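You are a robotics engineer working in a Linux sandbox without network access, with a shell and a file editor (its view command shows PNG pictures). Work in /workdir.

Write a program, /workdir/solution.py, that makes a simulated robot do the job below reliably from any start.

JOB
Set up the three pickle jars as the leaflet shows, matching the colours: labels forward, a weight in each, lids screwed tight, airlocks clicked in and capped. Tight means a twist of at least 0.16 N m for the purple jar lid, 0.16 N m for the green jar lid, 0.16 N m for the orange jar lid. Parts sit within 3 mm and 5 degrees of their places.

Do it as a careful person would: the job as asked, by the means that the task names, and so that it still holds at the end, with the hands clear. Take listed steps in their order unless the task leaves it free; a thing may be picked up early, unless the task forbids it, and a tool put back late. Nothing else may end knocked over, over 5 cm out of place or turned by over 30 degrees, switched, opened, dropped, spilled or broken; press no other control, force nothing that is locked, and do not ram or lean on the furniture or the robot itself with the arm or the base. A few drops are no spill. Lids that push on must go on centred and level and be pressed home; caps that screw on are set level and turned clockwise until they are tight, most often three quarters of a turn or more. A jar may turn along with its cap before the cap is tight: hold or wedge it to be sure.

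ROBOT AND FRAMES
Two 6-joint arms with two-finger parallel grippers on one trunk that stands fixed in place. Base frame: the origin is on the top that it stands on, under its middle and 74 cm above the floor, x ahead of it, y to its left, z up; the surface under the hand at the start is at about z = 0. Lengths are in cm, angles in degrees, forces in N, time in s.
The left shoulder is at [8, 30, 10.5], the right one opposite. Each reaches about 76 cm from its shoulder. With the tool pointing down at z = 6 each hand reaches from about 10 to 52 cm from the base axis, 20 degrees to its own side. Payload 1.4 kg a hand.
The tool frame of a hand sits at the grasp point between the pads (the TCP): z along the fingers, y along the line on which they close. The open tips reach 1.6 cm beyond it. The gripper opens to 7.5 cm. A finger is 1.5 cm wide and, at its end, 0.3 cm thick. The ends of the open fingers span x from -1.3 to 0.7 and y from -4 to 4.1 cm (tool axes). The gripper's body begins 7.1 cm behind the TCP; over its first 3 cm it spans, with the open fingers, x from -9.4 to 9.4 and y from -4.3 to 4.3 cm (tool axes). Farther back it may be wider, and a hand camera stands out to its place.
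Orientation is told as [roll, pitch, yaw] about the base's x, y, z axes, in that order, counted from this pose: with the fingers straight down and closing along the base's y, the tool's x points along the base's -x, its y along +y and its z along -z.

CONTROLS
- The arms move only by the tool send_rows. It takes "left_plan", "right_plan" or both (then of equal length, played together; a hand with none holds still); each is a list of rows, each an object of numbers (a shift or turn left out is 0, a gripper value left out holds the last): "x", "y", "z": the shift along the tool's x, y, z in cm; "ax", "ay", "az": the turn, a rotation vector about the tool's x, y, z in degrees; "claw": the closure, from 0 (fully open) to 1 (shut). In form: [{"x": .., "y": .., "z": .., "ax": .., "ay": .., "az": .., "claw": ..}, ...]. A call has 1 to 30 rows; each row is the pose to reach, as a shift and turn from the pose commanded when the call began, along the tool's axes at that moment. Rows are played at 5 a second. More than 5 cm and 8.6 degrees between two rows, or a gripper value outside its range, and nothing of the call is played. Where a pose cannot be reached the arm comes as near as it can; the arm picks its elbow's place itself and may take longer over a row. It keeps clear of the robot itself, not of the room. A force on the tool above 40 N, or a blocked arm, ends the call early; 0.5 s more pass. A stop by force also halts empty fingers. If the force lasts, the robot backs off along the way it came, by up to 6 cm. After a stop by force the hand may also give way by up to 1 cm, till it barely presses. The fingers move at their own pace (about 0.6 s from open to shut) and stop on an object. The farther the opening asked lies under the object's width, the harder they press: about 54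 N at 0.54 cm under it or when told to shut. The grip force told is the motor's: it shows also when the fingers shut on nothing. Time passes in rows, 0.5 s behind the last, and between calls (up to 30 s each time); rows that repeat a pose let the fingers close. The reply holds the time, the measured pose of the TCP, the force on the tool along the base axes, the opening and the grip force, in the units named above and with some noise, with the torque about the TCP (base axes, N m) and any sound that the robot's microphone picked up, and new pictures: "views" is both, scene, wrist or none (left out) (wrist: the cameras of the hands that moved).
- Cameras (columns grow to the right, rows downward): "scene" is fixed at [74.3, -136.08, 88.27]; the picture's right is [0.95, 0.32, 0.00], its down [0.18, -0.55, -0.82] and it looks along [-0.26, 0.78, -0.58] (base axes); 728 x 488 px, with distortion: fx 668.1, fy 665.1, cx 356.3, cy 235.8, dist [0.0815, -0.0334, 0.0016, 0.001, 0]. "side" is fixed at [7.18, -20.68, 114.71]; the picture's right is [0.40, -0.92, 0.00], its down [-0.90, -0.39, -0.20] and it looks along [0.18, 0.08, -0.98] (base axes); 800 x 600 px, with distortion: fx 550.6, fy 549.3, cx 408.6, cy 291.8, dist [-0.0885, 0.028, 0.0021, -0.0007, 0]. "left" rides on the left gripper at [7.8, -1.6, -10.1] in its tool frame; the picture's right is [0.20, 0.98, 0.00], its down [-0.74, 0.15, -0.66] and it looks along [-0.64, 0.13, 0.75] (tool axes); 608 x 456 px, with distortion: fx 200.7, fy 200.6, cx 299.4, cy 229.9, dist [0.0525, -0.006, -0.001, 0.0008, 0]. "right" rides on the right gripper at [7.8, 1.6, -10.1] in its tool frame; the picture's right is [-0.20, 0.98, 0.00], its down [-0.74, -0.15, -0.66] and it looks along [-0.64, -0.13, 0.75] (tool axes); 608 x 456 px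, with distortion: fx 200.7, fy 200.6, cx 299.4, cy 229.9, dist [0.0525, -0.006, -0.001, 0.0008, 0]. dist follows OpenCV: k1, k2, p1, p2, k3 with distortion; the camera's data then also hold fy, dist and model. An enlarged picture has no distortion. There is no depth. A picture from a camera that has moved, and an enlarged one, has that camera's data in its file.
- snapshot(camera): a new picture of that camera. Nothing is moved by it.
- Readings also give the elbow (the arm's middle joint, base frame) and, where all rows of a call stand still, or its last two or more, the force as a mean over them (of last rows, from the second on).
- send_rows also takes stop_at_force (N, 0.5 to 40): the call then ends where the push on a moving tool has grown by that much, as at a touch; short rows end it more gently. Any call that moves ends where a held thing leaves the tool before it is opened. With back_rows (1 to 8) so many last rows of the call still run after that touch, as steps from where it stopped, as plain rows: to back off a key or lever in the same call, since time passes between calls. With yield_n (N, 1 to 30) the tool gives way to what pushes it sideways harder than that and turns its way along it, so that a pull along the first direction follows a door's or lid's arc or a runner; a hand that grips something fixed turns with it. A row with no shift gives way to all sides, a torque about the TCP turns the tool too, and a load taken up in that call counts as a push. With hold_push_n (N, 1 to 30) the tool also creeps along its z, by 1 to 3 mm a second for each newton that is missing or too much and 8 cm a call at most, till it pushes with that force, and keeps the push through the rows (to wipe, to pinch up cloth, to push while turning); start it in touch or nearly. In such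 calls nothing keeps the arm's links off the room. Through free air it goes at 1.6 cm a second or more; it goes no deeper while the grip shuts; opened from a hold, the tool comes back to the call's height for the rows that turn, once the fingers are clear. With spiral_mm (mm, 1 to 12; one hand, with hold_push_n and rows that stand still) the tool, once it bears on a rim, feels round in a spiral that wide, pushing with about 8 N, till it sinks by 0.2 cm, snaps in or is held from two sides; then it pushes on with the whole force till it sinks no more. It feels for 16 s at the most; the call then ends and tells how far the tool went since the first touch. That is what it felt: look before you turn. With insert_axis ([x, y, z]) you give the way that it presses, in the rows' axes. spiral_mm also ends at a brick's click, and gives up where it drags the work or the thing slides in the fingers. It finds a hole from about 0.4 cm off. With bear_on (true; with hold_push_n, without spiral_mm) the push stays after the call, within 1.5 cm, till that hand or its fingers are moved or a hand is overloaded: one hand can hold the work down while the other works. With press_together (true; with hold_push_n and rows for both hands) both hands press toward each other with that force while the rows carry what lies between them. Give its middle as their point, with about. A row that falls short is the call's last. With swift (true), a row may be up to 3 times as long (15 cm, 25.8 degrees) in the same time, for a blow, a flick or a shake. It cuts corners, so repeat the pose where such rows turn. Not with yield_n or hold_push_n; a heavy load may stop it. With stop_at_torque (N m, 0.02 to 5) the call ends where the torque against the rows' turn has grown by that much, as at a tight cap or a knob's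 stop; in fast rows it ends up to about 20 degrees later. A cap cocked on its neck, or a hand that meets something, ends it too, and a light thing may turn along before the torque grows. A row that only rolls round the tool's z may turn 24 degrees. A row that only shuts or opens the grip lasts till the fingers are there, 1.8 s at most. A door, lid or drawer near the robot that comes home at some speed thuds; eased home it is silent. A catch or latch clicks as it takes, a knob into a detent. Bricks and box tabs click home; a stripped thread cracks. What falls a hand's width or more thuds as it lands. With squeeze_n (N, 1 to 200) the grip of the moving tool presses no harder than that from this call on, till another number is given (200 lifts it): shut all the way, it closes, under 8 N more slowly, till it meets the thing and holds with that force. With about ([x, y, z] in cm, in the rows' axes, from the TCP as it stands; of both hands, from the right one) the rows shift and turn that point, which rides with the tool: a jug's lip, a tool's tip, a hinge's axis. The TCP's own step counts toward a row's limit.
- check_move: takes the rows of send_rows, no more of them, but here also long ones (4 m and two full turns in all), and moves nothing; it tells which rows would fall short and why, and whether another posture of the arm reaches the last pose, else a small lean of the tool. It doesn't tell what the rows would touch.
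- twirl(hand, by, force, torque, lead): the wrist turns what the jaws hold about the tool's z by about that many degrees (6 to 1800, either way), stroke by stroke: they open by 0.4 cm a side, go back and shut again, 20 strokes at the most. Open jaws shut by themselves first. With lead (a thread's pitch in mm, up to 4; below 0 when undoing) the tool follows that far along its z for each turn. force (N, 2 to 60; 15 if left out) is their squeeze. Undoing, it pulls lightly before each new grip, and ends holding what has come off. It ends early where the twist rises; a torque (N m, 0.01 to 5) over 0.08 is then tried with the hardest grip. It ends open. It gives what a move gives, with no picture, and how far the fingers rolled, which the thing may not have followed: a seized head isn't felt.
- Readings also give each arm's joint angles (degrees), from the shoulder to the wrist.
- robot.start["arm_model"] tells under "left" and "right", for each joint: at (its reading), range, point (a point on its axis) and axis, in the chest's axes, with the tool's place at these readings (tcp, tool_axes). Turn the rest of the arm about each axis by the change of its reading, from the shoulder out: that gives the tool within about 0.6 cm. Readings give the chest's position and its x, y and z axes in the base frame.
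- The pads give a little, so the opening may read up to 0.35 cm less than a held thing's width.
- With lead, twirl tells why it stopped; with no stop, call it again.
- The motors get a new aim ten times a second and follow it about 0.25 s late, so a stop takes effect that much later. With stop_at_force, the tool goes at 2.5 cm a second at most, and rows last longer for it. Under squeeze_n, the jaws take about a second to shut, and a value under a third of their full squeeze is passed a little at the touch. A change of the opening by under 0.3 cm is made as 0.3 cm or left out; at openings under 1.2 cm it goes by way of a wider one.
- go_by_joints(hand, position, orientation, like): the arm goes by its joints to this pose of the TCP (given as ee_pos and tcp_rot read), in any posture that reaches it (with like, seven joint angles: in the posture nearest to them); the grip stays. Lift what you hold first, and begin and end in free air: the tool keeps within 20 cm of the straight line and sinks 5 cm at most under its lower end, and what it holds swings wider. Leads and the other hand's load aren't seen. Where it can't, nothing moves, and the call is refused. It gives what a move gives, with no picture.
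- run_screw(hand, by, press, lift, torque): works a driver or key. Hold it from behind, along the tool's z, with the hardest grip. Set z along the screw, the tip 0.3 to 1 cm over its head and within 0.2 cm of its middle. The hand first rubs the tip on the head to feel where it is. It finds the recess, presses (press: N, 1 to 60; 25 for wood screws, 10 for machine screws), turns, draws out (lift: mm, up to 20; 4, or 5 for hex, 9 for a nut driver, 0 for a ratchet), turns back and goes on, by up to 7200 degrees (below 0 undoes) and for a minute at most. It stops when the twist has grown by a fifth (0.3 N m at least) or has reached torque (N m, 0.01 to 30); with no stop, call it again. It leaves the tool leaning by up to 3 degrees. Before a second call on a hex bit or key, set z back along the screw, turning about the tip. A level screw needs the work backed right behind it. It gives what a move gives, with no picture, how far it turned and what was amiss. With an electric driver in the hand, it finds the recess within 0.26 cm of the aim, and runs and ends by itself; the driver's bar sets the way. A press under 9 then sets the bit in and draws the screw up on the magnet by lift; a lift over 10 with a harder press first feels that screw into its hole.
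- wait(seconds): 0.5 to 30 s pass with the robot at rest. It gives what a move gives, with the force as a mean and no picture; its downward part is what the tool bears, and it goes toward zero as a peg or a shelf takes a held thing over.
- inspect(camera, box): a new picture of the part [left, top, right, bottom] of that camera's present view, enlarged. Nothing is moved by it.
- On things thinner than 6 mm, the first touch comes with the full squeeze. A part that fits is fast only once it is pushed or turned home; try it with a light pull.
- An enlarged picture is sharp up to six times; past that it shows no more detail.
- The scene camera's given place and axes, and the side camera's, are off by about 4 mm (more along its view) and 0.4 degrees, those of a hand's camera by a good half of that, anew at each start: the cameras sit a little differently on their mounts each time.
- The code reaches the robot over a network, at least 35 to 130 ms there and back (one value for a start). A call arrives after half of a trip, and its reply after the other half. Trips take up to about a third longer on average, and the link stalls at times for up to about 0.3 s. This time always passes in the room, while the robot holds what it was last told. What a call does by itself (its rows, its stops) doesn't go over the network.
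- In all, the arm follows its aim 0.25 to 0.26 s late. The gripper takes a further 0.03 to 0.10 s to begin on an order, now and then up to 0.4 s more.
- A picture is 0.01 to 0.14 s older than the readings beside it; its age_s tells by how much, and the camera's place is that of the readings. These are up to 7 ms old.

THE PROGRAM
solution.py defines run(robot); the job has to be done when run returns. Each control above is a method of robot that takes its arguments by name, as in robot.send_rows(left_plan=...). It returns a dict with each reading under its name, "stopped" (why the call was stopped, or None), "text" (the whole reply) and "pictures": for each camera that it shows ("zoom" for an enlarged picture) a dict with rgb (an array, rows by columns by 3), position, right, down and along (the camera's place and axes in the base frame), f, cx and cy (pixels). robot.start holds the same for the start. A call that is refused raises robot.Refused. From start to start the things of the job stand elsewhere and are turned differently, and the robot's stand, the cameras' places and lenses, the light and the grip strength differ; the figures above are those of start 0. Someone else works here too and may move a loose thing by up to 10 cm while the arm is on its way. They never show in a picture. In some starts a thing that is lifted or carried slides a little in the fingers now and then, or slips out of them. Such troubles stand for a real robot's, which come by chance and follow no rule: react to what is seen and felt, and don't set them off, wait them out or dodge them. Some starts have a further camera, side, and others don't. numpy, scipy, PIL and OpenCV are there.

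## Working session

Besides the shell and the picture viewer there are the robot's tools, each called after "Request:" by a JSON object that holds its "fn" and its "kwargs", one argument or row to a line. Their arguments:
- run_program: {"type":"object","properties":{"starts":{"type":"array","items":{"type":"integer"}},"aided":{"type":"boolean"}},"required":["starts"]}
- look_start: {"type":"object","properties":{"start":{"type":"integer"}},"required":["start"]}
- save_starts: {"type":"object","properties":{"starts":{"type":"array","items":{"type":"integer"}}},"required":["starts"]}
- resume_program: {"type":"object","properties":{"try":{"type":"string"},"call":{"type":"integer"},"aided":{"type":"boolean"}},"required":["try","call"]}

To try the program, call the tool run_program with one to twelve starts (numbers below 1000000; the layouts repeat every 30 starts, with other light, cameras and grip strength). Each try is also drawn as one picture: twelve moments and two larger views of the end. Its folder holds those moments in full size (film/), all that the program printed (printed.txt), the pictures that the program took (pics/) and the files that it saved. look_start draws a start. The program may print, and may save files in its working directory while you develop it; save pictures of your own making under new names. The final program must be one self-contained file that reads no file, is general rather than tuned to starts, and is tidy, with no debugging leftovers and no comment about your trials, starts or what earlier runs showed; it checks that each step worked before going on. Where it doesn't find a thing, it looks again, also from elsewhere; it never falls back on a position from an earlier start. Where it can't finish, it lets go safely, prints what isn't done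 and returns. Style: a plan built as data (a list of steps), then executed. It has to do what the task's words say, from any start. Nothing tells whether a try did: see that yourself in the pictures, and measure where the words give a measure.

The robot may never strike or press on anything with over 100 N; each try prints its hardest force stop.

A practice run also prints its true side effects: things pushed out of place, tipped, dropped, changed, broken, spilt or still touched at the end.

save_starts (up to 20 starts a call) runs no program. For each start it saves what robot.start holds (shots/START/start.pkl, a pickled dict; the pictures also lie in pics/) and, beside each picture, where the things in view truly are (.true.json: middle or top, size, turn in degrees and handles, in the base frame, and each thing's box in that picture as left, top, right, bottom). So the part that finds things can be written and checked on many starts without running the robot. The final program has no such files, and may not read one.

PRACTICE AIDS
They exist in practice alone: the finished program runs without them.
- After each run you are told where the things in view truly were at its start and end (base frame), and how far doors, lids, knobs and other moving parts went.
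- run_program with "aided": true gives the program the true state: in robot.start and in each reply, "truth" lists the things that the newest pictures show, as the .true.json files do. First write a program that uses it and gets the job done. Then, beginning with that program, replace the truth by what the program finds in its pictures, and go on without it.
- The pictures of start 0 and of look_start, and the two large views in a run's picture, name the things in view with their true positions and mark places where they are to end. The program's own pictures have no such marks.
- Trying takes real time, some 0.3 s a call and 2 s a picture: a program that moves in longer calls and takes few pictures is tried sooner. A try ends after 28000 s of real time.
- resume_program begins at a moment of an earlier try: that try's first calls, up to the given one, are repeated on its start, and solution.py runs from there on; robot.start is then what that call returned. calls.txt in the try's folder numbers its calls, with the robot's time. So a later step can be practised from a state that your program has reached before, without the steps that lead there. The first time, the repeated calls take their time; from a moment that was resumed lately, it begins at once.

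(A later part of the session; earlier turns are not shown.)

```bash
cd /workdir && cat src/g_planning.py src/h_bench.py
```

```text
# ---------------------------------------------------------------- planning

AZIMUTHS = np.arange(0, 360, 10.0)
REGRASP_COST = 3.0
RISE = {'jar': 7.0, 'weight': 4.5, 'lid': 4.0, 'airlock': 4.5, 'cap': 4.0, 'stand': 4.0}
OPENING = {'jar': 7.5, 'weight': 3.6, 'lid': 7.5, 'airlock': 4.5, 'cap': 5.4, 'stand': 6.2}
# Where a finger hooks a thing to drag it: how far behind its middle, how high, and how far the tip goes beyond.
HOOKS = {'weight': (0.7, 2.45, 1.0), 'lid': (0.97, 2.4, 1.0), 'airlock': (0.5, 2.9, 1.8), 'cap': (1.88, 1.6, 1.0)}


def grasps(thing):
    """The tool poses that can hold a thing, in the thing's frame, and how little each is liked."""
    if thing.kind == 'airlock':
        azimuths, tilts, rolls = grid((180,), np.r_[19:162:7], (0, 180)).T
    else:
        sides = {'jar': (0, 90, 180, 270), 'stand': (0, 180)}.get(thing.kind, (0,))
        azimuths, tilts, rolls = grid(sides, np.r_[{'jar': -10, 'weight': 5}.get(thing.kind, -20):46:5, 48, 51], (0,)).T
    liking = 0.025 * np.abs(tilts - {'jar': 20, 'weight': 22, 'airlock': 70}.get(thing.kind, 15))
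    return frame(thing.shape.grip_z * Z) @ facing(azimuths, tilts, rolls) @ frame(-Z), liking


def likenesses(thing, pose):
    """The pose and those that look the same."""
    if thing.kind in ('jar', 'stand'):
        return pose[None]
    if not 45 < lean(pose) < 135:
        return pose @ spin(Z, AZIMUTHS)
    return pose @ spin(Z, bearing(pose[2, :2]) + np.arange(-24, 25, 6))


def resting(thing, spots, yaws):
    """The poses, by spot and yaw, of a thing that lies on the table with its middle over the spots."""
    poses = frame(np.pad(spots, ((0, 0), (0, 1)))[:, None], np.outer(yaws, Z))
    if thing.kind == 'airlock':
        return poses @ frame(thing.shape.grip_width / 2 * Z, -90 * Y) @ frame(-thing.shape.middle * Z)
    return poses


def as_balls(points):
    return np.concatenate([points, np.zeros(points.shape[:-1] + (1,))], -1)


def room_round(thing, poses, solids):
    return clearance(as_balls(apply(poses, thing.points(np.eye(4)))), solids)


def hardship(arm, tools, opening, solids, least=0.35, easy=2.0):
    """How awkward each tool pose is: 0 with room all round, infinite out of reach or nearer than least to anything."""
    stack = tools.reshape(-1, 4, 4)
    if not len(stack):
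        return np.zeros(0)
    joints = arm.calibration.joints(arm.hand, stack)
    room = np.minimum(joints - JOINT_LOW, JOINT_HIGH - joints).min(-1)
    cost = np.where(room > 1.5, ramp(room, 12, 0) + np.abs(joints[:, 4:]) @ [0.005, 0.003], np.inf)
    cost[(np.abs(joints[:, 4]) > 75) | (joints[:, 1] < -35)] = np.inf
    for shunned in arm.shunned:
        cost += 2 * (norm(place(stack) - place(shunned)) < 8) * ramp(norm(stack[:, :3, :3] - shunned[:3, :3]).max(1), 0.5, 0)
    able = np.flatnonzero(np.isfinite(cost))
    for some in np.array_split(able, 1 + len(able) // 400) if len(able) else ():
        gap = least_gap(arm, stack[some], joints[some], opening, solids, None, easy)
        cost[some] += np.where(gap < least, np.inf, 4 * ramp(gap, easy, 0) ** 2)
    return cost.reshape(tools.shape[:-2])


def least_gap(arm, tools, joints, opening, solids, load, enough):
    """The gap that arm, hand and load leave. The fingertips may come closer to the table than the rest."""
    own = hand_balls(arm.hand, opening)
    hand = carried(tools, own if load is None else np.vstack([own, as_balls(load)]))
    balls = np.concatenate([hand, arm_balls(arm.hand, joints)], 1)
    over_table = balls[..., 2] - balls[..., 3]
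    over_table[:, np.flatnonzero(own[:, 2] > 0)] *= 3
    from_upper_arm = apply(np.linalg.inv(links(arm.hand, joints)[0]), hand[..., :3])
    from_upper_arm[..., 2] -= np.clip(from_upper_arm[..., 2], 0, UPPER_ARM)
    return np.min([clearance(balls, solids, enough), over_table.min(1),
                   (norm(from_upper_arm) - hand[..., 3] - 4.5).min(1)], 0)


def grasp_costs(arm, thing, poses, solids):
    """How awkward it is to come down on a thing at each of these poses with each grasp."""
    holds, liking = grasps(thing)
    tools = poses[:, None] @ holds
    cost = np.zeros(tools.shape[:2]) + liking + (0 if arm.calibrated else 1.5)
    for share in (0, 1, 0.5):
        able = np.isfinite(cost)
        raised = moved(tools[able], share * RISE[thing.kind] * Z)
        cost[able] += hardship(arm, raised, OPENING[thing.kind], solids) * (1 if share == 0 else 0.3)
    return cost


def placing_costs(arm, thing, poses, solids):
    """The same for bringing the thing there, which takes room for the thing itself."""
    room = room_round(thing, poses, solids)
    return grasp_costs(arm, thing, poses, solids) + np.where(room < 0.3, np.inf, 3 * ramp(room, 3.5, 0))[:, None]


def taking_cost(thing, solids):
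    return min(grasp_costs(arm, thing, likenesses(thing, thing.pose), solids[arm]).min() for arm in solids)


def onward_costs(thing, rests, parking, ending):
    """For each resting pose, the cost of going on from it or from one that looks the same."""
    onward = np.min([(parking[arm] + ending[arm].min(0)).min(1) for arm in parking], 0).reshape(rests.shape[:2])
    if thing.kind in ROUND:
        onward[:] = onward.min(1, keepdims=True)
    return onward.ravel()


@dataclass
class Move:
    """Taking a thing up at one pose and bringing it to another."""
    arm: Arm
    start: np.ndarray
    grasp: np.ndarray
    end: np.ndarray
    cost: float  # of this move and of those that have to follow
    final: bool

    @property
    def tools(self):
        return np.array([self.start, self.end]) @ self.grasp


def cheapest_move(thing, goals, extras, rests, solids):
    """The first move of the easiest way to one of the goals, by way of up to two resting poses; or None.

    Each goal has an extra cost, and each arm its own solids.
    """
    holds, _ = grasps(thing)
    starts = likenesses(thing, thing.pose)
    taking = {arm: grasp_costs(arm, thing, starts, solids[arm]) for arm in solids}
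    if not any(np.isfinite(costs).any() for costs in taking.values()):
        return None

    def best(ends, costs, final):
        totals = {arm: taking[arm].min(0) + costs[arm].min(0) for arm in solids}
        arm = min(solids, key=lambda arm: totals[arm].min())
        hold = totals[arm].argmin()
        return Move(arm, starts[taking[arm][:, hold].argmin()], holds[hold], ends[costs[arm][:, hold].argmin()],
                    totals[arm][hold], final)

    ending = {arm: placing_costs(arm, thing, goals, solids[arm]) + np.reshape(extras, (-1, 1)) for arm in solids}
    move = best(goals, ending, True)
    least = sum(min(costs.min() for costs in both.values()) for both in (taking, ending))
    if move.cost > least + REGRASP_COST and len(rests):
        parking = {arm: placing_costs(arm, thing, rests.reshape(-1, 4, 4), solids[arm]) for arm in solids}
        for _ in range(2):
            onward = onward_costs(thing, rests, parking, ending) + REGRASP_COST
            ending = {arm: parking[arm] + onward[:, None] for arm in solids}
            move = min(move, best(rests.reshape(-1, 4, 4), ending, False), key=lambda move: move.cost)
    return move if np.isfinite(move.cost) else None


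@dataclass
class Drag:
    """Pulling a thing along the table with the back of a shut finger."""
    arm: Arm
    hook: np.ndarray  # the tool's pose, counted from the spot under the thing's middle
    pull: np.ndarray  # the finger's way in one stroke
    gain: np.ndarray  # the thing's way in one stroke
    tools: np.ndarray
    cost: float


def hooks(thing, heading):
    """Tool poses that hook a thing's far edge, from the spot under its middle; the finger's and the thing's way."""
    behind, height, beyond = HOOKS[thing.kind]
    out = spin(Z, heading)[:3, 0]
    contact, pull, gain = behind * out, -4 * out, -3.3 * out
    if thing.kind == 'airlock':
        axis = unit(thing.pose[:3, 2] * [1, 1, 0])
        if abs(axis @ out) > 0.85:
            contact, beyond = axis * (3.35 if axis @ out > 0 else -1.05), 1.0
        else:
            contact, pull, gain = contact + axis, -3 * out, -1.7 * unit(out - axis * (axis @ out))
    tilts, rolls = grid((50, 56, 62, 66, 70, 73), (-90, 90)).T
    offsets = np.outer(np.sign(rolls), Y) * (0.3 + 0.115 * beyond) + (beyond - 1.6) * Z
    return frame(contact + height * Z) @ facing(heading, tilts, rolls) @ frame(offsets), pull, gain


def cheapest_drag(thing, solids):
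    """The first stroke of the easiest drag toward a place where the thing can be taken up; or None."""
    if thing.kind not in HOOKS or np.isfinite(taking_cost(thing, solids)):
        return None
    drags, spot = [], thing.middle * [1, 1, 0]
    for arm, turn in itertools.product(solids, range(-60, 61, 10)):
        choices, pull, gain = hooks(thing, bearing(spot - BASES[arm.hand]) + turn)
        tools = moved(choices[:, None], spot + np.array([0.4 * Z, 3.5 * Z, pull + 0.4 * Z]))
        costs = hardship(arm, tools, 0, solids[arm], least=0.2) @ [1, 0.3, 0.3] + 0.03 * (180 - lean(choices))
        if np.isfinite(costs.min()):
            poses = moved(thing.pose, np.outer(np.arange(1, 9), gain))
            free = np.minimum.accumulate(room_round(thing, poses, solids[arm])) > 0.3
            taking = [grasp_costs(arm, thing, likenesses(thing, pose), solids[arm]).min() for pose in poses[free]]
            nearer = norm(spot - BASES[arm.hand]) - norm(spot + gain - BASES[arm.hand])
            onward = np.min(taking + np.arange(len(taking)), initial=30 - 3 * nearer if free[0] and nearer > 0.5 else np.inf)
            drags.append(Drag(arm, choices[costs.argmin()], pull, gain, tools[costs.argmin()], costs.min() + onward))
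    return min((drag for drag in drags if np.isfinite(drag.cost)), key=lambda drag: drag.cost, default=None)


def within_limits(arm, tools):
    joints = np.clip(backward(arm.hand, tools), JOINT_LOW + 5, JOINT_HIGH - 5)
    return forward(arm.hand, joints)


def sweep(arm, start, end, parts):
    """Poses between two, swinging round the arm's base and about the vertical, so that a load stays upright."""
    ends = moved(np.array([start, end]), -BASES[arm.hand])
    headings = bearing(place(ends))
    ends = spin(-Z, headings) @ ends
    twists = wrapped(bearing(ends[:, :3, 1]) - 90)
    first, last = spin(-Z, twists) @ frame(-place(ends)) @ ends
    share = np.c_[1 - parts, parts]
    tools = frame(share @ place(ends), np.outer(share @ twists, Z)) @ first @ frame(turn=np.outer(parts, between(first, last)[3:]))
    return moved(spin(Z, share @ headings) @ tools, BASES[arm.hand])


def leg(arm, start, end):
    """Poses from one to another: in a sweep if there is a load and the joints allow, else straight by the joints."""
    first, last = backward(arm.hand, start), backward(arm.hand, end)
    count = math.ceil(max(np.abs(last - first).max() / 5, norm(place(end) - place(start)) / 2, 1))
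    for _ in range(2):
        parts = np.linspace(0, 1, count + 1)
        tools = forward(arm.hand, np.linspace(first, last, count + 1))
        if arm.held:
            swept = sweep(arm, start, end, parts)
            joints = backward(arm.hand, swept[1:-1])
            if ((joints > JOINT_LOW) & (joints < JOINT_HIGH)).all() and (np.abs(np.diff(joints, axis=0)) < 20).all():
                tools = swept
        steps = between(tools[:-1], tools[1:])
        count = math.ceil(count * max(norm(steps[:, :3]).max() / 2.8, norm(steps[:, 3:]).max() / 7, 1))
    return tools[1:]


def route(arm, goal, solids, random):
    """The best of several ways from where the tool is to a goal, or None."""
    start = arm.tool
    load = arm.held.points(arm.hold) if arm.held else None

    def gaps(tools):
        return least_gap(arm, tools, backward(arm.hand, tools), arm.opening, solids, load, 3.0)

    def rate(*stops):
        """By how much a way comes too near to anything, its cost, and its poses."""
        stops = [start, *stops, goal]
        tools = np.concatenate([leg(arm, *pair) for pair in zip(stops, stops[1:])])
        gap = gaps(tools)
        if gap.min() < min(0.8, end_gaps.min() - 0.2) or (gap < 0).sum() > 2:
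            return np.inf, np.inf, tools
        cost = 0.03 * len(tools) + 0.5 * (ramp(gap, 3, 0) ** 2).sum()
        if arm.held:
            leaning = lean(tools @ arm.hold).max() - lean(ends @ arm.hold).max()
            cost += 0.1 * place(tools)[:, 2].max() + 0.05 * leaning
            if arm.held.kind == 'jar' and leaning > 12:
                return np.inf, np.inf, tools
        wanted = np.minimum(1.5, (end_gaps + 0.25 * norm(place(tools)[:, None] - place(ends))).min(1) - 0.15)
        return np.maximum(wanted - gap, 0).sum(), cost, tools

    def above(tool, z, inward=0.0):
        outward = unit((place(tool) - BASES[arm.hand]) * [1, 1, 0])
        return within_limits(arm, moved(tool, max(0, z - place(tool)[2]) * Z - inward * outward))

    ends = np.array([start, goal])
    end_gaps, heights = gaps(ends), place(ends)[:, 2]
    ways = [rate()] + [rate(*(above(end, heights.max() + more) for end in ends)) for more in (0.5, 3, 6, 10, 15, 22)]
    while len(ways) < 100 and min(way[0] for way in ways) > 0.02 * (len(ways) - 7):
        z, inward, rise = heights.max() + random.uniform(2, 25), random.uniform(-8, 20, 2), heights + random.uniform(0, 8, 2)
        ways.append(rate(above(start, rise[0]), above(start, z, inward[0]), above(goal, z, inward[1]), above(goal, rise[1])))
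    _, cost, tools = min(ways, key=lambda way: 10 * way[0] + way[1])
    return tools if np.isfinite(cost) else None


# ---------------------------------------------------------------- the work top: what is where, and getting about

PARKING = 20
# The quality of a fit from which a thing counts as seen where it is expected.
SEEN = {'jar': 0.33, 'weight': 0.5, 'lid': 0.42, 'airlock': 0.3, 'cap': 0.45, 'rack': 0.45, 'stand': 0.55, 'leaflet': 0.6}


def parked(hand, outward):
    """The tool's pose with the arm drawn in and turned so far away from the other."""
    return forward(hand, np.array([outward if hand == 'left' else -outward, -20, 100, 75, 0, 0.0]))


def fence_round(points, margin):
    """Walls at a margin round points of the table."""
    corners = cv2.convexHull(np.float32(points[:, :2]))
    corners = np.pad(cv2.approxPolyDP(corners, 3, True)[:, 0], ((0, 0), (0, 1)))
    return [block(200, 20, 0, 100).at(frame(corner, bearing(onward - corner) * Z) @ frame(-(20 + margin) * Y))
            for corner, onward in zip(corners, np.roll(corners, -1, 0))]


class Bench:
    def __init__(self, robot):
        self.robot = robot
        self.calibration = Calibration({})
        self.arms = {hand: Arm(robot, hand, self.calibration) for hand in BASES}
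        self.things = []
        self.walls = []
        self.unseen = []  # solids that stand in for things not found yet
        self.random = np.random.default_rng(0)

    def find(self, kind, colour=None):
        return [thing for thing in self.things if thing.kind == kind and colour in (None, thing.colour)]

    def besides(self, *things):
        return [other for other in self.things if other not in things]

    def other(self, arm):
        return next(other for other in self.arms.values() if other is not arm)

    def fence_in(self):
        """The room's walls are not measured: the arms stay over the part of the table that is in use."""
        known = [thing.middle for thing in self.things]
        for hand, base in BASES.items():
            known += [place(tool) + rings((5, 0)) for tool in (read_pose(self.robot.start, hand), parked(hand, PARKING))]
            known.append(base + rings((9, 0)))
        self.walls = fence_round(np.vstack(known), 13)

    def solids(self, arm, things=None):
        """All that an arm has to keep clear of: as it is now, or among the given things with the other arm parked."""
        other = self.other(arm)
        tool = other.tool if things is None else parked(other.hand, PARKING)
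        balls = np.vstack([arm_balls(other.hand, backward(other.hand, tool)), carried(tool, np.array([(-1, 0, -8, 11.0)]))])
        return (ROBOT_SOLIDS + self.walls + self.unseen + [drum(radius, -radius, radius).at(frame(middle)) for *middle, radius in balls]
                + solids_of(self.besides(arm.held) if things is None else things))

    def travel(self, arm, goal):
        way = route(arm, goal, self.solids(arm), self.random)
        if way is None:
            raise Trouble(f'the {arm.hand} arm has no clear way')
        stopped = arm.follow(way)
        arm.check_load()
        if not stopped and norm(place(arm.tool) - place(goal)) > 0.3:
            stopped = arm.move(goal)
        if stopped or norm(place(arm.tool) - place(goal)) > 1.5:
            raise Trouble(f'the {arm.hand} arm did not get there: {stopped}')

    def rise(self, arm):
        """Lift the tool over all that stands near it."""
        near = [thing.points() for thing in self.besides(arm.held) if thing.kind in PARTS and norm(thing.middle - place(arm.tool)) < 15]
        height = max([9.6] + [points[:, 2].max() for points in near]) + 3 + 5 * (arm.held is not None) - place(arm.tool)[2]
        if height > 0:
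            arm.follow(within_limits(arm, line(arm.tool, moved(arm.tool, height * Z))))

    def park(self, arm, outward=PARKING):
        if norm(place(arm.tool) - place(parked(arm.hand, outward))) > 3:
            self.travel(arm, parked(arm.hand, outward))

    def engage(self, arm):
        """Get an arm ready for work: the other one out of the way, and its own errors known."""
        self.park(self.other(arm))
        if not arm.calibrated:
            self.calibrate(arm)

    def viewpoint(self, arm, point, distance, azimuth, tilt):
        """A tool pose with a clear view of a point, about so far ahead of the fingers and pointing about so."""
        heading = bearing(point - BASES[arm.hand])
        azimuths, tilts, distances = grid(heading + np.arange(-120, 121, 15), np.arange(-10, 71, 10),
                                          distance * np.array([1, 0.7, 1.4, 2])).T
        tools = frame(point) @ facing(azimuths, tilts) @ frame(-distances[:, None] * Z)
        solids = self.solids(arm)
        least = 1.5 if arm.calibrated else 3.5
        cost = hardship(arm, tools, arm.opening, solids, least=least, easy=least + 1.5)
        cost += np.abs(wrapped(azimuths - azimuth)) / 25 + np.abs(tilts - tilt) / 15 + 2 * np.abs(np.log(distances / distance))
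        able = np.flatnonzero(np.isfinite(cost))
        if not len(able):
            raise Trouble(f'the {arm.hand} arm cannot get a view of it')
        eyes = place(tools[able] @ self.calibration.mounts[arm.hand])
        rays = point + np.linspace(0.05, 1, 20)[:, None] * (eyes[:, None] - point)
        others = [solid for solid in solids if solid.distance(point) > 1.0]
        cost[able] += 5 * ramp(clearance(np.pad(rays, ((0, 0), (0, 0), (0, 1))), others), 2, 0)
        return tools[cost.argmin()]

    def screens(self, thing):
        """All that may hide a thing."""
        screens = [rings((4.5, 0), (4.5, 6))] + [screen for arm in self.arms.values() for screen in arm.screens()]
        for arm in self.arms.values():
            if arm.held:
                arm.held.pose = arm.load
        for other in self.besides(thing):
            below = thing.pocket and other.pocket == thing.pocket and other.shape.seat < thing.shape.seat
            if not below and (other.kind not in ('rack', 'stand') or thing.kind == 'stand'):
                screens.append(np.maximum(other.points(), [-np.inf, -np.inf, RACK_TOP]) if other.pocket else other.points())
        return screens

    def view(self, eye, thing, points=None):
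        """A view of a thing from an arm or a fixed camera; if points are given, enlarged to their part of the picture."""
        view = eye.look(points)
        view.screens = self.screens(thing)
        return view

    def sight_rack(self, arm):
        """The rack's pose as the arm has to aim at it from here, or None; each sighting improves the calibration."""
        rack, = self.find('rack')
        view = self.view(arm, rack)
        local = self.calibration.learn(arm.hand, arm.reading, view, rack)
        rack.pose = self.calibration.rack()
        if local is not None:
            view.pose = self.calibration.camera(arm.hand, arm.reading)
            rack.labels = rack.labels + rack_labels(view, local)
        return local

    def calibrate(self, arm):
        """Look at the rack with the wrist in many postures."""
        rack, = self.find('rack')
        sightings = 0
        for along, distance, azimuth, tilt in ((0, 20, 0, 35), (0, 16, -60, 25), (-6, 12, -90, 45), (6, 12, -20, 55),
                                               (-5, 12, 0, 10), (6, 12, 50, 45), (0, 16, 90, 25), (0, 14, 20, 20)):
            point = place(rack.pose @ frame([along, 0, 2]))
            self.travel(arm, self.viewpoint(arm, point, distance, bearing(point - BASES[arm.hand]) + azimuth, tilt))
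            sightings += self.sight_rack(arm) is not None
        if sightings < 4:
            raise Trouble(f'the {arm.hand} hand camera does not make out the rack')
        arm.calibrated = True

    def measure(self, eye, thing, doubt=1.0):
        """Measure a thing that lies within a few times doubt of where it was. Returns its pose as it is seen, or None."""
        middle, points = thing.middle, thing.points()
        view = self.view(eye, thing, points + 1.5 * doubt * np.sign(points - middle))
        turns = doubt * np.linspace(-36, 36, 7) if thing.shape.period > 1 or lean(thing.pose) > 30 else np.zeros(1)
        poses = spread(turned(thing.pose, np.outer(turns, Z), middle), grid(*2 * [doubt * np.linspace(-2.5, 2.5, 15)], (0,)))
        found = best_of([fit_resting(view, thing, thing.pose, doubt), locate(view, thing, poses, 3, 0.8 * doubt)])
        if found.quality < SEEN[thing.kind] or found.in_sight < 0.25:
            return None
        if thing.kind == 'jar':
            thing.labels = thing.labels + jar_labels(view, thing, found.pose)
        if not thing.pocket:
            thing.pose = found.pose
            thing.pose = moved(found.pose, (middle - thing.middle) * Z)
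        return found.pose

    def measure_held(self, arm):
        """Measure how the held thing sits in the fingers. True if it is seen there."""
        arm.check_load()
        thing = arm.held
        thing.pose = arm.load
        view = arm.look(thing.points() + 0.8 * np.sign(thing.points() - thing.middle))
        view.screens, tool = arm.screens()[:4], arm.tool
        slides = grid(np.linspace(-1.2, 1.2, 9), (0,), np.linspace(-1.2, 1.2, 9), (0,), np.linspace(-30, 30, 13), (0,))
        poses = tool @ frame(Z + slides[:, :3], slides[:, 3:]) @ frame(-Z) @ arm.hold
        fits = [fit(view, thing, pose, freedom(pose, place(tool @ frame(Z)), tool[:3, :3], [0.3, 0.15, 0.3], [0.4, 3.0, 0.4]),
                    (32, 20, 10, 6, 4)) for pose in (arm.load, *likely_poses(view, thing, poses, 3, 0.4))]
        fits[0].quality += 0.02
        found = best_of(fits)
        if found.quality < SEEN[thing.kind]:
            return False
        thing.pose, arm.hold = found.pose, np.linalg.inv(tool) @ found.pose
        return True
```

```bash
cd /workdir && cat src/i_finder.py src/j_handling.py
```

```text
# ---------------------------------------------------------------- finding the things

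WANTED = [(kind, colour) for kind in ('jar', 'lid', 'airlock') for colour in COLOURS] + 3 * [('weight', None), ('cap', None)]
# The piece that tells a part from others of its colour, and how well it and the whole have to fit.
TELLING = {'jar': (0, 0.33), 'weight': (1, 0.42), 'lid': (2, 0.45), 'airlock': (2, 0.42), 'cap': (1, 0.48)}


def table_spots(step):
    """Spots of the table's plane about as far out as the arms reach."""
    spots = grid(np.arange(-4, 95, step), np.arange(-115, 115, step), (0,))
    return spots[np.min([norm(spots - base) for base in BASES.values()], 0) < 88]


def spots_round(middle, reach, step):
    return middle * [1, 1, 0] + grid(*2 * [np.arange(-reach, reach + 0.01, step)], (0,))


class Finder(Bench):
    def __init__(self, robot):
        super().__init__(robot)
        self.cameras = [FixedCamera(robot, name) for name in ('side', 'scene') if name in robot.start['pictures']]
        self.pockets = {}  # each colour's x along the rack
        self.let_downs = []  # things that were not there when the hand came for them

    def missing(self):
        return list(collections.Counter(WANTED) - collections.Counter((thing.kind, thing.colour) for thing in self.things))

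    def seat(self, kind, colour):
        return self.calibration.rack() @ frame([self.pockets[colour], 0, SHAPES[kind].seat])

    def fitted(self, kind, colour):
        return next((thing for thing in self.find(kind) if thing.pocket == colour), None)

    def on_table(self, kind, spots):
        """The poses in which a thing may lie at those of the spots that are free."""
        taken = ROBOT_SOLIDS + solids_of(self.things)
        return spread(stances(kind), spots[clearance(as_balls(spots[:, None] + Z), taken, 2.0) > 0.8])

    def places(self, kind):
        """The poses among which a thing is sought."""
        spots, rack = table_spots({'rack': 2, 'leaflet': 3, 'stand': 1.5}.get(kind, 0.8)), place(self.calibration.rack())
        if kind == 'rack':
            return spread(stances(kind), spots[(spots[:, 0] > 10) & (norm(spots) < 80)])
        poses = self.on_table(kind, spots[norm(spots - rack) < 70])
        if kind == 'leaflet':
            return poses[(norm(place(poses) - rack) > 20) & ((unit(place(poses) - rack) * poses[:, :3, 1]).sum(1) > 0.75)]
        return poses

    def seek_large(self, kind, eyes):
        """Find the rack, the leaflet or the stand, unless it is known."""
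        if self.find(kind):
            return
        thing = Thing(kind, None, np.eye(4))
        fits = [locate(self.view(eye, thing), thing, self.places(kind), 8, 5 if kind == 'leaflet' else 3) for eye in eyes]
        found = best_of(found for found in fits if found and found.quality > SEEN[kind] + 0.1 and found.in_sight > 0.45)
        if found:
            thing.pose = found.pose
            self.things.append(thing)
            if kind == 'rack':
                self.calibration.state[-3:] = *place(thing.pose)[:2], bearing(thing.pose[:3, 0])

    def identify(self, eye, colour, spot, poses):
        """Enlarge a spot. Returns the part of this colour (None: white) that it shows at one of each kind's poses, and its merit."""
        view = self.view(eye, Thing('cap', None, frame(spot)), spot + grid((-4.5, 4.5), (-4.5, 4.5), (0, 9 if colour else 2)))
        choices = [(None, 0)]
        for kind in poses:
            thing, (piece, least) = Thing(kind, colour, frame(spot)), TELLING[kind]
            found = locate(view, thing, poses[kind], 3 if kind in ROUND else 6, 1.0)
            if found and found.in_sight > 0.45:
                thing.pose = found.pose
                thing.labels = jar_labels(view, thing, thing.pose) if kind == 'jar' else 0.0
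                doubts = sum(old.kind == kind and norm(old.middle - thing.middle) < 2 for old in self.let_downs)
                choices.append((thing, (found.quality + found.by_piece[piece]) / 2 - least - 0.06 * doubts))
        return max(choices, key=lambda choice: choice[1])

    def candidates(self, eye):
        """Give the parts, with their merits, that this eye sees where one of the missing ones may be."""
        tried = []
        for kind, colour in self.missing():
            sought = Thing(kind, colour, np.eye(4))
            if (kind, colour) not in self.missing():
                continue
            view = self.view(eye, sought)
            if colour is None:
                view.screens += [thing.points() for thing in self.find('rack') + self.find('stand')]
            for pose in likely_poses(view, sought, self.places(kind), 4 if colour else 10, 5):
                spot = place(pose @ frame(sought.shape.middle * Z)) * [1, 1, 0]
                if (kind, colour) in self.missing() and not any(old == colour and norm(at - spot) < 2.5 for old, at in tried):
                    tried.append((colour, spot))
                    yield self.identify(eye, colour, spot, {kind: self.on_table(kind, spots_round(spot, 4, 0.4))
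                                                            for kind, wanted in WANTED if wanted == colour})
            for pocket in COLOURS if kind == 'airlock' else ():
                if (kind, colour) in self.missing() and not self.fitted('jar', pocket):
                    spot = place(self.seat('jar', pocket))
                    poses = spread(stances(kind, (0, 25, 50, 180)), spots_round(spot, 2.5, 0.5) + POCKET_FLOOR * Z)
                    yield self.identify(eye, colour, spot, {kind: poses})

    def accept(self, thing):
        others = solids_of(self.besides(*self.find('rack')))
        if thing and (thing.kind, thing.colour) in self.missing() and clearance(as_balls(thing.middle), others) > 0.5:
            self.things.append(thing)

    def seek_parts(self, eyes):
        """Find those of the missing parts that these eyes see; the doubtful ones last."""
        doubtful = []
        for eye in eyes:
            for thing, merit in self.candidates(eye):
                if merit > 0.12:
                    self.accept(thing)
                else:
                    doubtful.append((thing, merit))
        for thing, _ in sorted(doubtful, key=lambda choice: -choice[1]):
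            self.accept(thing)

    def eyes(self):
        return self.cameras + [arm for arm in self.arms.values() if arm.calibrated]

    def poses_to_search_from(self):
        """Move the arms to one pose after another, and give the eyes that have a new view each time."""
        yield self.eyes()
        for hand, outward in itertools.product(('right', 'left'), (60, -20, PARKING)):
            with contextlib.suppress(Trouble):
                self.rise(self.arms[hand])
                self.park(self.arms[hand], outward)
                yield self.eyes()
        for arm in (self.arms['right'], self.arms['left']):
            for distance, heading in itertools.product((45, 22, 65), range(-60, 91, 30)):
                spot = BASES[arm.hand] * [1, 1, 0] + distance * spin(Z, heading if arm.hand == 'right' else -heading)[:3, 0]
                if clearance(as_balls(spot + Z), self.walls + solids_of(self.find('leaflet'))) > 3:
                    with contextlib.suppress(Trouble):
                        self.engage(arm)
                        self.travel(arm, self.viewpoint(arm, spot, 22, bearing(spot - BASES[arm.hand]), 10))
                        yield [arm]

    def search(self):
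        """Look from ever new places until no part is missing."""
        for eyes in self.poses_to_search_from():
            self.seek_large('stand', eyes)
            self.seek_parts(eyes)
            height = max(({'jar': 9.6, 'airlock': 7.6}.get(kind, 2.5) for kind, _ in self.missing()), default=0)
            self.unseen = [block(200, 200, 0, height)] if height else []
            if not self.missing():
                return self.fence_in()
        self.unseen = []
        raise Trouble('not found: ' + ', '.join(str(Thing(*wanted, None)) for wanted in self.missing()))

    def lose(self, thing):
        self.things.remove(thing)
        raise Trouble(f'the {thing} is no longer where it was')

    def review(self, *exempt):
        """Check with the fixed cameras that the loose things are where they were."""
        unchecked = [thing for thing in self.besides(*exempt) if thing.loose]
        for camera in self.cameras:
            view = camera.look() if unchecked else None
            for thing in unchecked[:]:
                view.screens = self.screens(thing)
                if view.shows(view.pixel(thing.points())).all() and view.hides(thing.points()).mean() < 0.1:
                    poses = spread(thing.pose[None], spots_round(0 * Z, 0.8, 0.4))
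                    if contrasts(view, likeness(view, thing), thing.kind, poses).max() > 0.2:
                        unchecked.remove(thing)
                    elif all(self.measure(eye, thing) is None for eye in self.cameras):
                        self.lose(thing)

    def read_label(self, jar):
        """Turn a jar's frame so that its label is in front. Returns by how many faces it was turned."""
        def sure():
            return np.ptp(np.sort(jar.labels + np.zeros(4))[-2:]) > 0.6

        for camera in self.cameras:
            if not sure():
                self.measure(camera, jar, 0.5)
        arm = min(self.arms.values(), key=lambda arm: norm(jar.middle - BASES[arm.hand]) + 25 * (not arm.calibrated))
        azimuths = bearing(jar.pose[:3, 1]) + 90 * np.arange(4)
        for face in np.argsort(np.abs(wrapped(azimuths - bearing(jar.middle - BASES[arm.hand])))):
            if not sure() and abs((jar.labels + np.zeros(4))[face]) < 0.7:
                with contextlib.suppress(Trouble):
                    self.engage(arm)
                    self.travel(arm, self.viewpoint(arm, jar.middle, 10, azimuths[face], 25))
                    self.measure(arm, jar)
        face = np.argmax(jar.labels + np.array([0.01, 0, 0, 0]))
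        jar.pose, jar.labels = jar.pose @ spin(Z, 90 * face), np.roll(jar.labels + np.zeros(4), -face)
        return face

    def align(self, camera):
        """Correct a fixed camera's pose, so that it sees the rack where the arm does."""
        rack, = self.find('rack')
        view = self.view(camera, rack, rack.points() + 3 * np.sign(rack.points() - rack.middle))
        leeway = freedom(rack.pose, place(camera.pose), camera.pose[:3, :3], [0.6, 0.6, 0.7], [0.4] * 3)
        found = fit(view, rack, rack.pose, leeway, search_reaches(3 * view.focal[0] / view.depth(rack.middle)))
        if found.quality > SEEN['rack'] and found.in_sight > 0.3:
            camera.pose = rack.pose @ np.linalg.inv(found.pose) @ camera.pose

    def read_rack(self):
        """Turn the rack's frame so that its labels are in front, and tell the pockets by their colours."""
        rack, = self.find('rack')
        arm = self.arms['right']
        for side in (0, 180, None):
            readings = sorted(((rack.labels[face, range(3), order].sum(), face, order)
                               for face in range(2) for order in itertools.permutations(range(3))), reverse=True)
            if readings[0][0] > readings[1][0] + 0.25:
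                break
            if side is None:
                raise Trouble("the rack's labels cannot be made out")
            with contextlib.suppress(Trouble):
                self.travel(arm, self.viewpoint(arm, place(rack.pose @ spin(Z, side) @ frame([0, -4.5, 1])), 14,
                                                bearing(rack.pose[:3, 1]) + side, 30))
                self.sight_rack(arm)
        _, face, order = readings[0]
        self.calibration.state[-1] += 180 * face
        rack.pose, rack.labels = self.calibration.rack(), np.roll(rack.labels, face, 0)
        self.pockets = {COLOURS[colour]: x for colour, x in zip(order, POCKETS)}

    def survey(self):
        """Find the rack and the leaflet, and learn the errors of the right arm and the fixed cameras."""
        self.things, self.unseen = [], [block(200, 200, 0, 9.6)]
        for outward in (None, PARKING, 50, -20):
            for arm in self.arms.values() if outward else ():
                with contextlib.suppress(Trouble):
                    self.park(arm, outward)
            self.seek_large('rack', self.cameras)
            if self.find('rack'):
                self.seek_large('leaflet', self.cameras)
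                self.seek_large('leaflet', self.arms.values())
            if self.find('leaflet'):
                break
        else:
            raise Trouble('the rack and the leaflet are not both in sight')
        self.fence_in()
        self.park(self.arms['left'])
        self.calibrate(self.arms['right'])
        self.read_rack()
        self.park(self.arms['right'])
        for camera in self.cameras:
            self.align(camera)


# ---------------------------------------------------------------- taking things up and bringing them somewhere

SQUEEZE = {'jar': 50, 'weight': 40, 'lid': 40, 'airlock': 40, 'cap': 20, 'stand': 40}


class Handler(Finder):
    def __init__(self, robot):
        super().__init__(robot)
        self.under_way = []  # things for which others are being cleared away
        self.stand_place = None  # where the stand stood, if it has been moved

    def among(self, things):
        """For each arm, the solids that it has to keep clear of among these things."""
        return {arm: self.solids(arm, things) for arm in self.arms.values()}

    def rests(self, thing, others):
        """Poses, by spot and yaw, amid the things and so on the table, at the spots where a thing has room."""
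        amid = cv2.convexHull(np.float32([other.middle[:2] for other in self.things] + [base[:2] for base in BASES.values()]))
        spots = np.array([spot for spot in grid(np.arange(8, 70, 4), np.arange(-72, 72, 4))
                          if cv2.pointPolygonTest(amid, tuple(spot), True) > 0])
        poses = resting(thing, spots, np.arange(0, 360, 30.0))
        room = room_round(thing, poses, ROBOT_SOLIDS + solids_of(others))
        return poses[np.argsort(-room.max(1))[:max(12, (room.max(1) > 3.5).sum())]]

    def next_move(self, thing, goals, extras, others):
        """The next move that brings a thing nearer to one of the goals among these other things, or None."""
        return cheapest_move(thing, goals, extras, self.rests(thing, others), self.among(others))

    def bring(self, thing, goals, extras=0.0):
        """Take a thing up so that it can go to one of the goals. Returns the move that has begun."""
        for _ in range(24):
            self.review(thing)
            if thing.kind == 'jar':
                self.read_label(thing)
            move = self.next_move(thing, goals, extras, self.besides(thing))
            if move is None:
                self.get_at(thing, goals, extras)
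            elif self.pick(thing, move):
                if move.final:
                    return move
                self.put_down(move.arm, move.end[None])
        raise Trouble(f'the {thing} could not be taken up')

    def shift(self, thing, goals, extras=0.0):
        """Put a thing on the table at one of the goals."""
        move = self.bring(thing, goals, extras)
        self.put_down(move.arm, move.end[None])

    def approach(self, arm, thing, hover, opening):
        """Go to a pose over a thing and measure it. Returns its pose, or None if it lies otherwise than planned."""
        self.engage(arm)
        arm.set_opening(opening)
        self.travel(arm, hover)
        return self.sight(arm, thing, 1.0)

    def sight(self, arm, thing, doubt):
        """The pose of a thing under the hand, or None if it lies otherwise than was thought."""
        before = thing.pose @ frame(thing.shape.middle * Z)
        seen = self.measure(arm, thing, doubt)
        if seen is None:
            self.let_downs.append(thing)
            arm.shunned.append(arm.tool)
            self.lose(thing)
        change = between(before, thing.pose @ frame(thing.shape.middle * Z))
        if norm(change[:3]) < 1.0 and norm(change[3:]) < 6:
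            return seen
        thing.labels = 0.5 * thing.labels
        return None

    def pick(self, thing, move):
        """Take a thing and lift it. False if that has to be planned anew."""
        arm, rise = move.arm, RISE[thing.kind] * Z
        thing.pose = move.start
        seen = self.approach(arm, thing, moved(move.tools[0], rise), OPENING[thing.kind])
        if seen is None:
            return False
        arm.settle(moved(seen @ move.grasp, rise), 0.2)
        seen = self.sight(arm, thing, 0.5)
        if seen is None:
            return False
        arm.shunned.append(move.tools[0])
        arm.settle(moved(seen @ move.grasp, 0.5 * Z), 0.4)
        arm.settle(seen @ move.grasp, 0.15)
        if not arm.grip(thing, SQUEEZE[thing.kind]):
            raise Trouble(f'the fingers did not close on the {thing}')
        arm.shunned.pop()
        arm.held, arm.hold = thing, np.linalg.inv(arm.tool) @ seen
        arm.hold[1, 3] -= place(arm.hold @ frame(thing.shape.grip_z * Z))[1]
        arm.withdraw(3 * Z)
        self.measure_held(arm)
        return True

    def easiest(self, arm, ends, extras=0.0):
        """Of these poses, the one to which the arm best brings its load as that sits in the fingers."""
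        tools, solids, opening = ends @ np.linalg.inv(arm.hold), self.solids(arm), OPENING[arm.held.kind]
        costs = extras + hardship(arm, tools, opening, solids, 0.1) + 0.3 * hardship(arm, moved(tools, 3 * Z), opening, solids, 0.1)
        if not np.isfinite(costs.min()):
            raise Trouble(f'the {arm.held} sits too askew in the fingers')
        return ends[costs.argmin()]

    def carry(self, arm, ends, height, extras=0.0):
        """Bring the load to a height over the easiest of these poses, which is returned."""
        end = self.easiest(arm, ends, extras)
        self.travel(arm, moved(end @ np.linalg.inv(arm.hold), height * Z))
        self.measure_held(arm)
        return self.easiest(arm, end[None])

    def lower(self, arm, pose, height, tolerance):
        """Bring the load to a height over a pose close by."""
        arm.settle(moved(pose @ np.linalg.inv(arm.hold), height * Z), tolerance)

    def let_go(self, arm):
        arm.check_load()
        thing = arm.held
        thing.pose, arm.held = arm.load, None
        arm.set_opening(min(OPENING[thing.kind], thing.shape.grip_width + (0.6 if thing.kind == 'weight' else 1.6)))
        arm.withdraw(RISE[thing.kind] * Z)

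    def put_down(self, arm, ends, extras=0.0):
        thing, end = arm.held, self.carry(arm, ends, 3, extras)
        self.lower(arm, end, 0.4, 0.25)
        arm.press(2)
        self.let_go(arm)
        thing.pose = end
        self.sight(arm, thing, 1.0)

    def set_aside(self, arm):
        """Put the load down at a free spot close by."""
        thing = arm.held
        rests = self.rests(thing, self.besides(thing)).reshape(-1, 4, 4)
        room = room_round(thing, rests, self.solids(arm))
        self.put_down(arm, rests, np.where(room < 0.5, np.inf, 3 * ramp(room, 3.5, 0) + 0.03 * norm(place(rests) - place(arm.tool))))

    def recover(self):
        """After trouble, get both hands empty and clear of things."""
        for arm in self.arms.values():
            arm.take(self.robot.wait(seconds=0.5))
            if arm.has_lost_load:
                self.things.remove(arm.held)
                arm.held = None
            if arm.gripping and not arm.held:
                arm.set_opening(arm.opening + 1.6)
            self.rise(arm)
            if arm.held:
                self.measure_held(arm)
                self.set_aside(arm)

    def get_at(self, thing, goals, extras):
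        """Drag a thing that cannot be taken up where it lies, or clear away something that is in the way."""
        ends = np.array([thing.middle, place(goals[0])])
        near = sorted((other for other in self.besides(thing, *self.under_way) if other.loose),
                      key=lambda other: min(solid.distance(ends).min() for solid in other.solids()))
        for away in [[]] + [[other] for other in near[:5]] + [near[:count] for count in (2, 3, 5, len(near))]:
            others = self.besides(thing, *away)
            action = away and self.next_move(thing, goals, extras, others) or cheapest_drag(thing, self.among(others))
            if action:
                return self.clear_for(thing, action, away) if away else self.drag(thing, action)
        raise Trouble(f'the {thing} is out of reach')

    def clear_for(self, thing, action, blockers):
        """Set aside the one of the blockers that is most in the way of an action."""
        arm, tools = action.arm, action.tools
        needed = np.concatenate([carried(tools, hand_balls(arm.hand, FULLY_OPEN)), arm_balls(arm.hand, backward(arm.hand, tools))], 1)
        needed = np.vstack([*needed, as_balls(thing.points())])
        blocker = min(blockers, key=lambda other: clearance(needed, other.solids(), 20))
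        rests = self.rests(blocker, self.besides(blocker)).reshape(-1, 4, 4)
        gaps = np.array([clearance(needed, blocker.solids(rest), 6) for rest in rests])
        if blocker.kind == 'stand' and self.stand_place is None:
            self.stand_place = blocker.pose
        self.under_way.append(thing)
        try:
            self.shift(blocker, rests, np.where(gaps < 2, np.inf, 6 - gaps + 0.03 * norm(place(rests) - blocker.middle)))
        finally:
            self.under_way.pop()

    def drag(self, thing, drag):
        arm = drag.arm
        seen = self.approach(arm, thing, drag.tools[1], 0)
        if seen is None:
            return
        hook = moved(drag.hook, thing.middle * [1, 1, 0] + (place(seen) - place(thing.pose)))
        arm.settle(moved(hook, 0.6 * Z), 0.3)
        arm.press(2)
        arm.move(moved(arm.tool, drag.pull), 0.3, **arm.pushing(2))
        arm.withdraw(4 * Z)
        thing.pose = moved(thing.pose, drag.gain)
        self.sight(arm, thing, 1.5)
```

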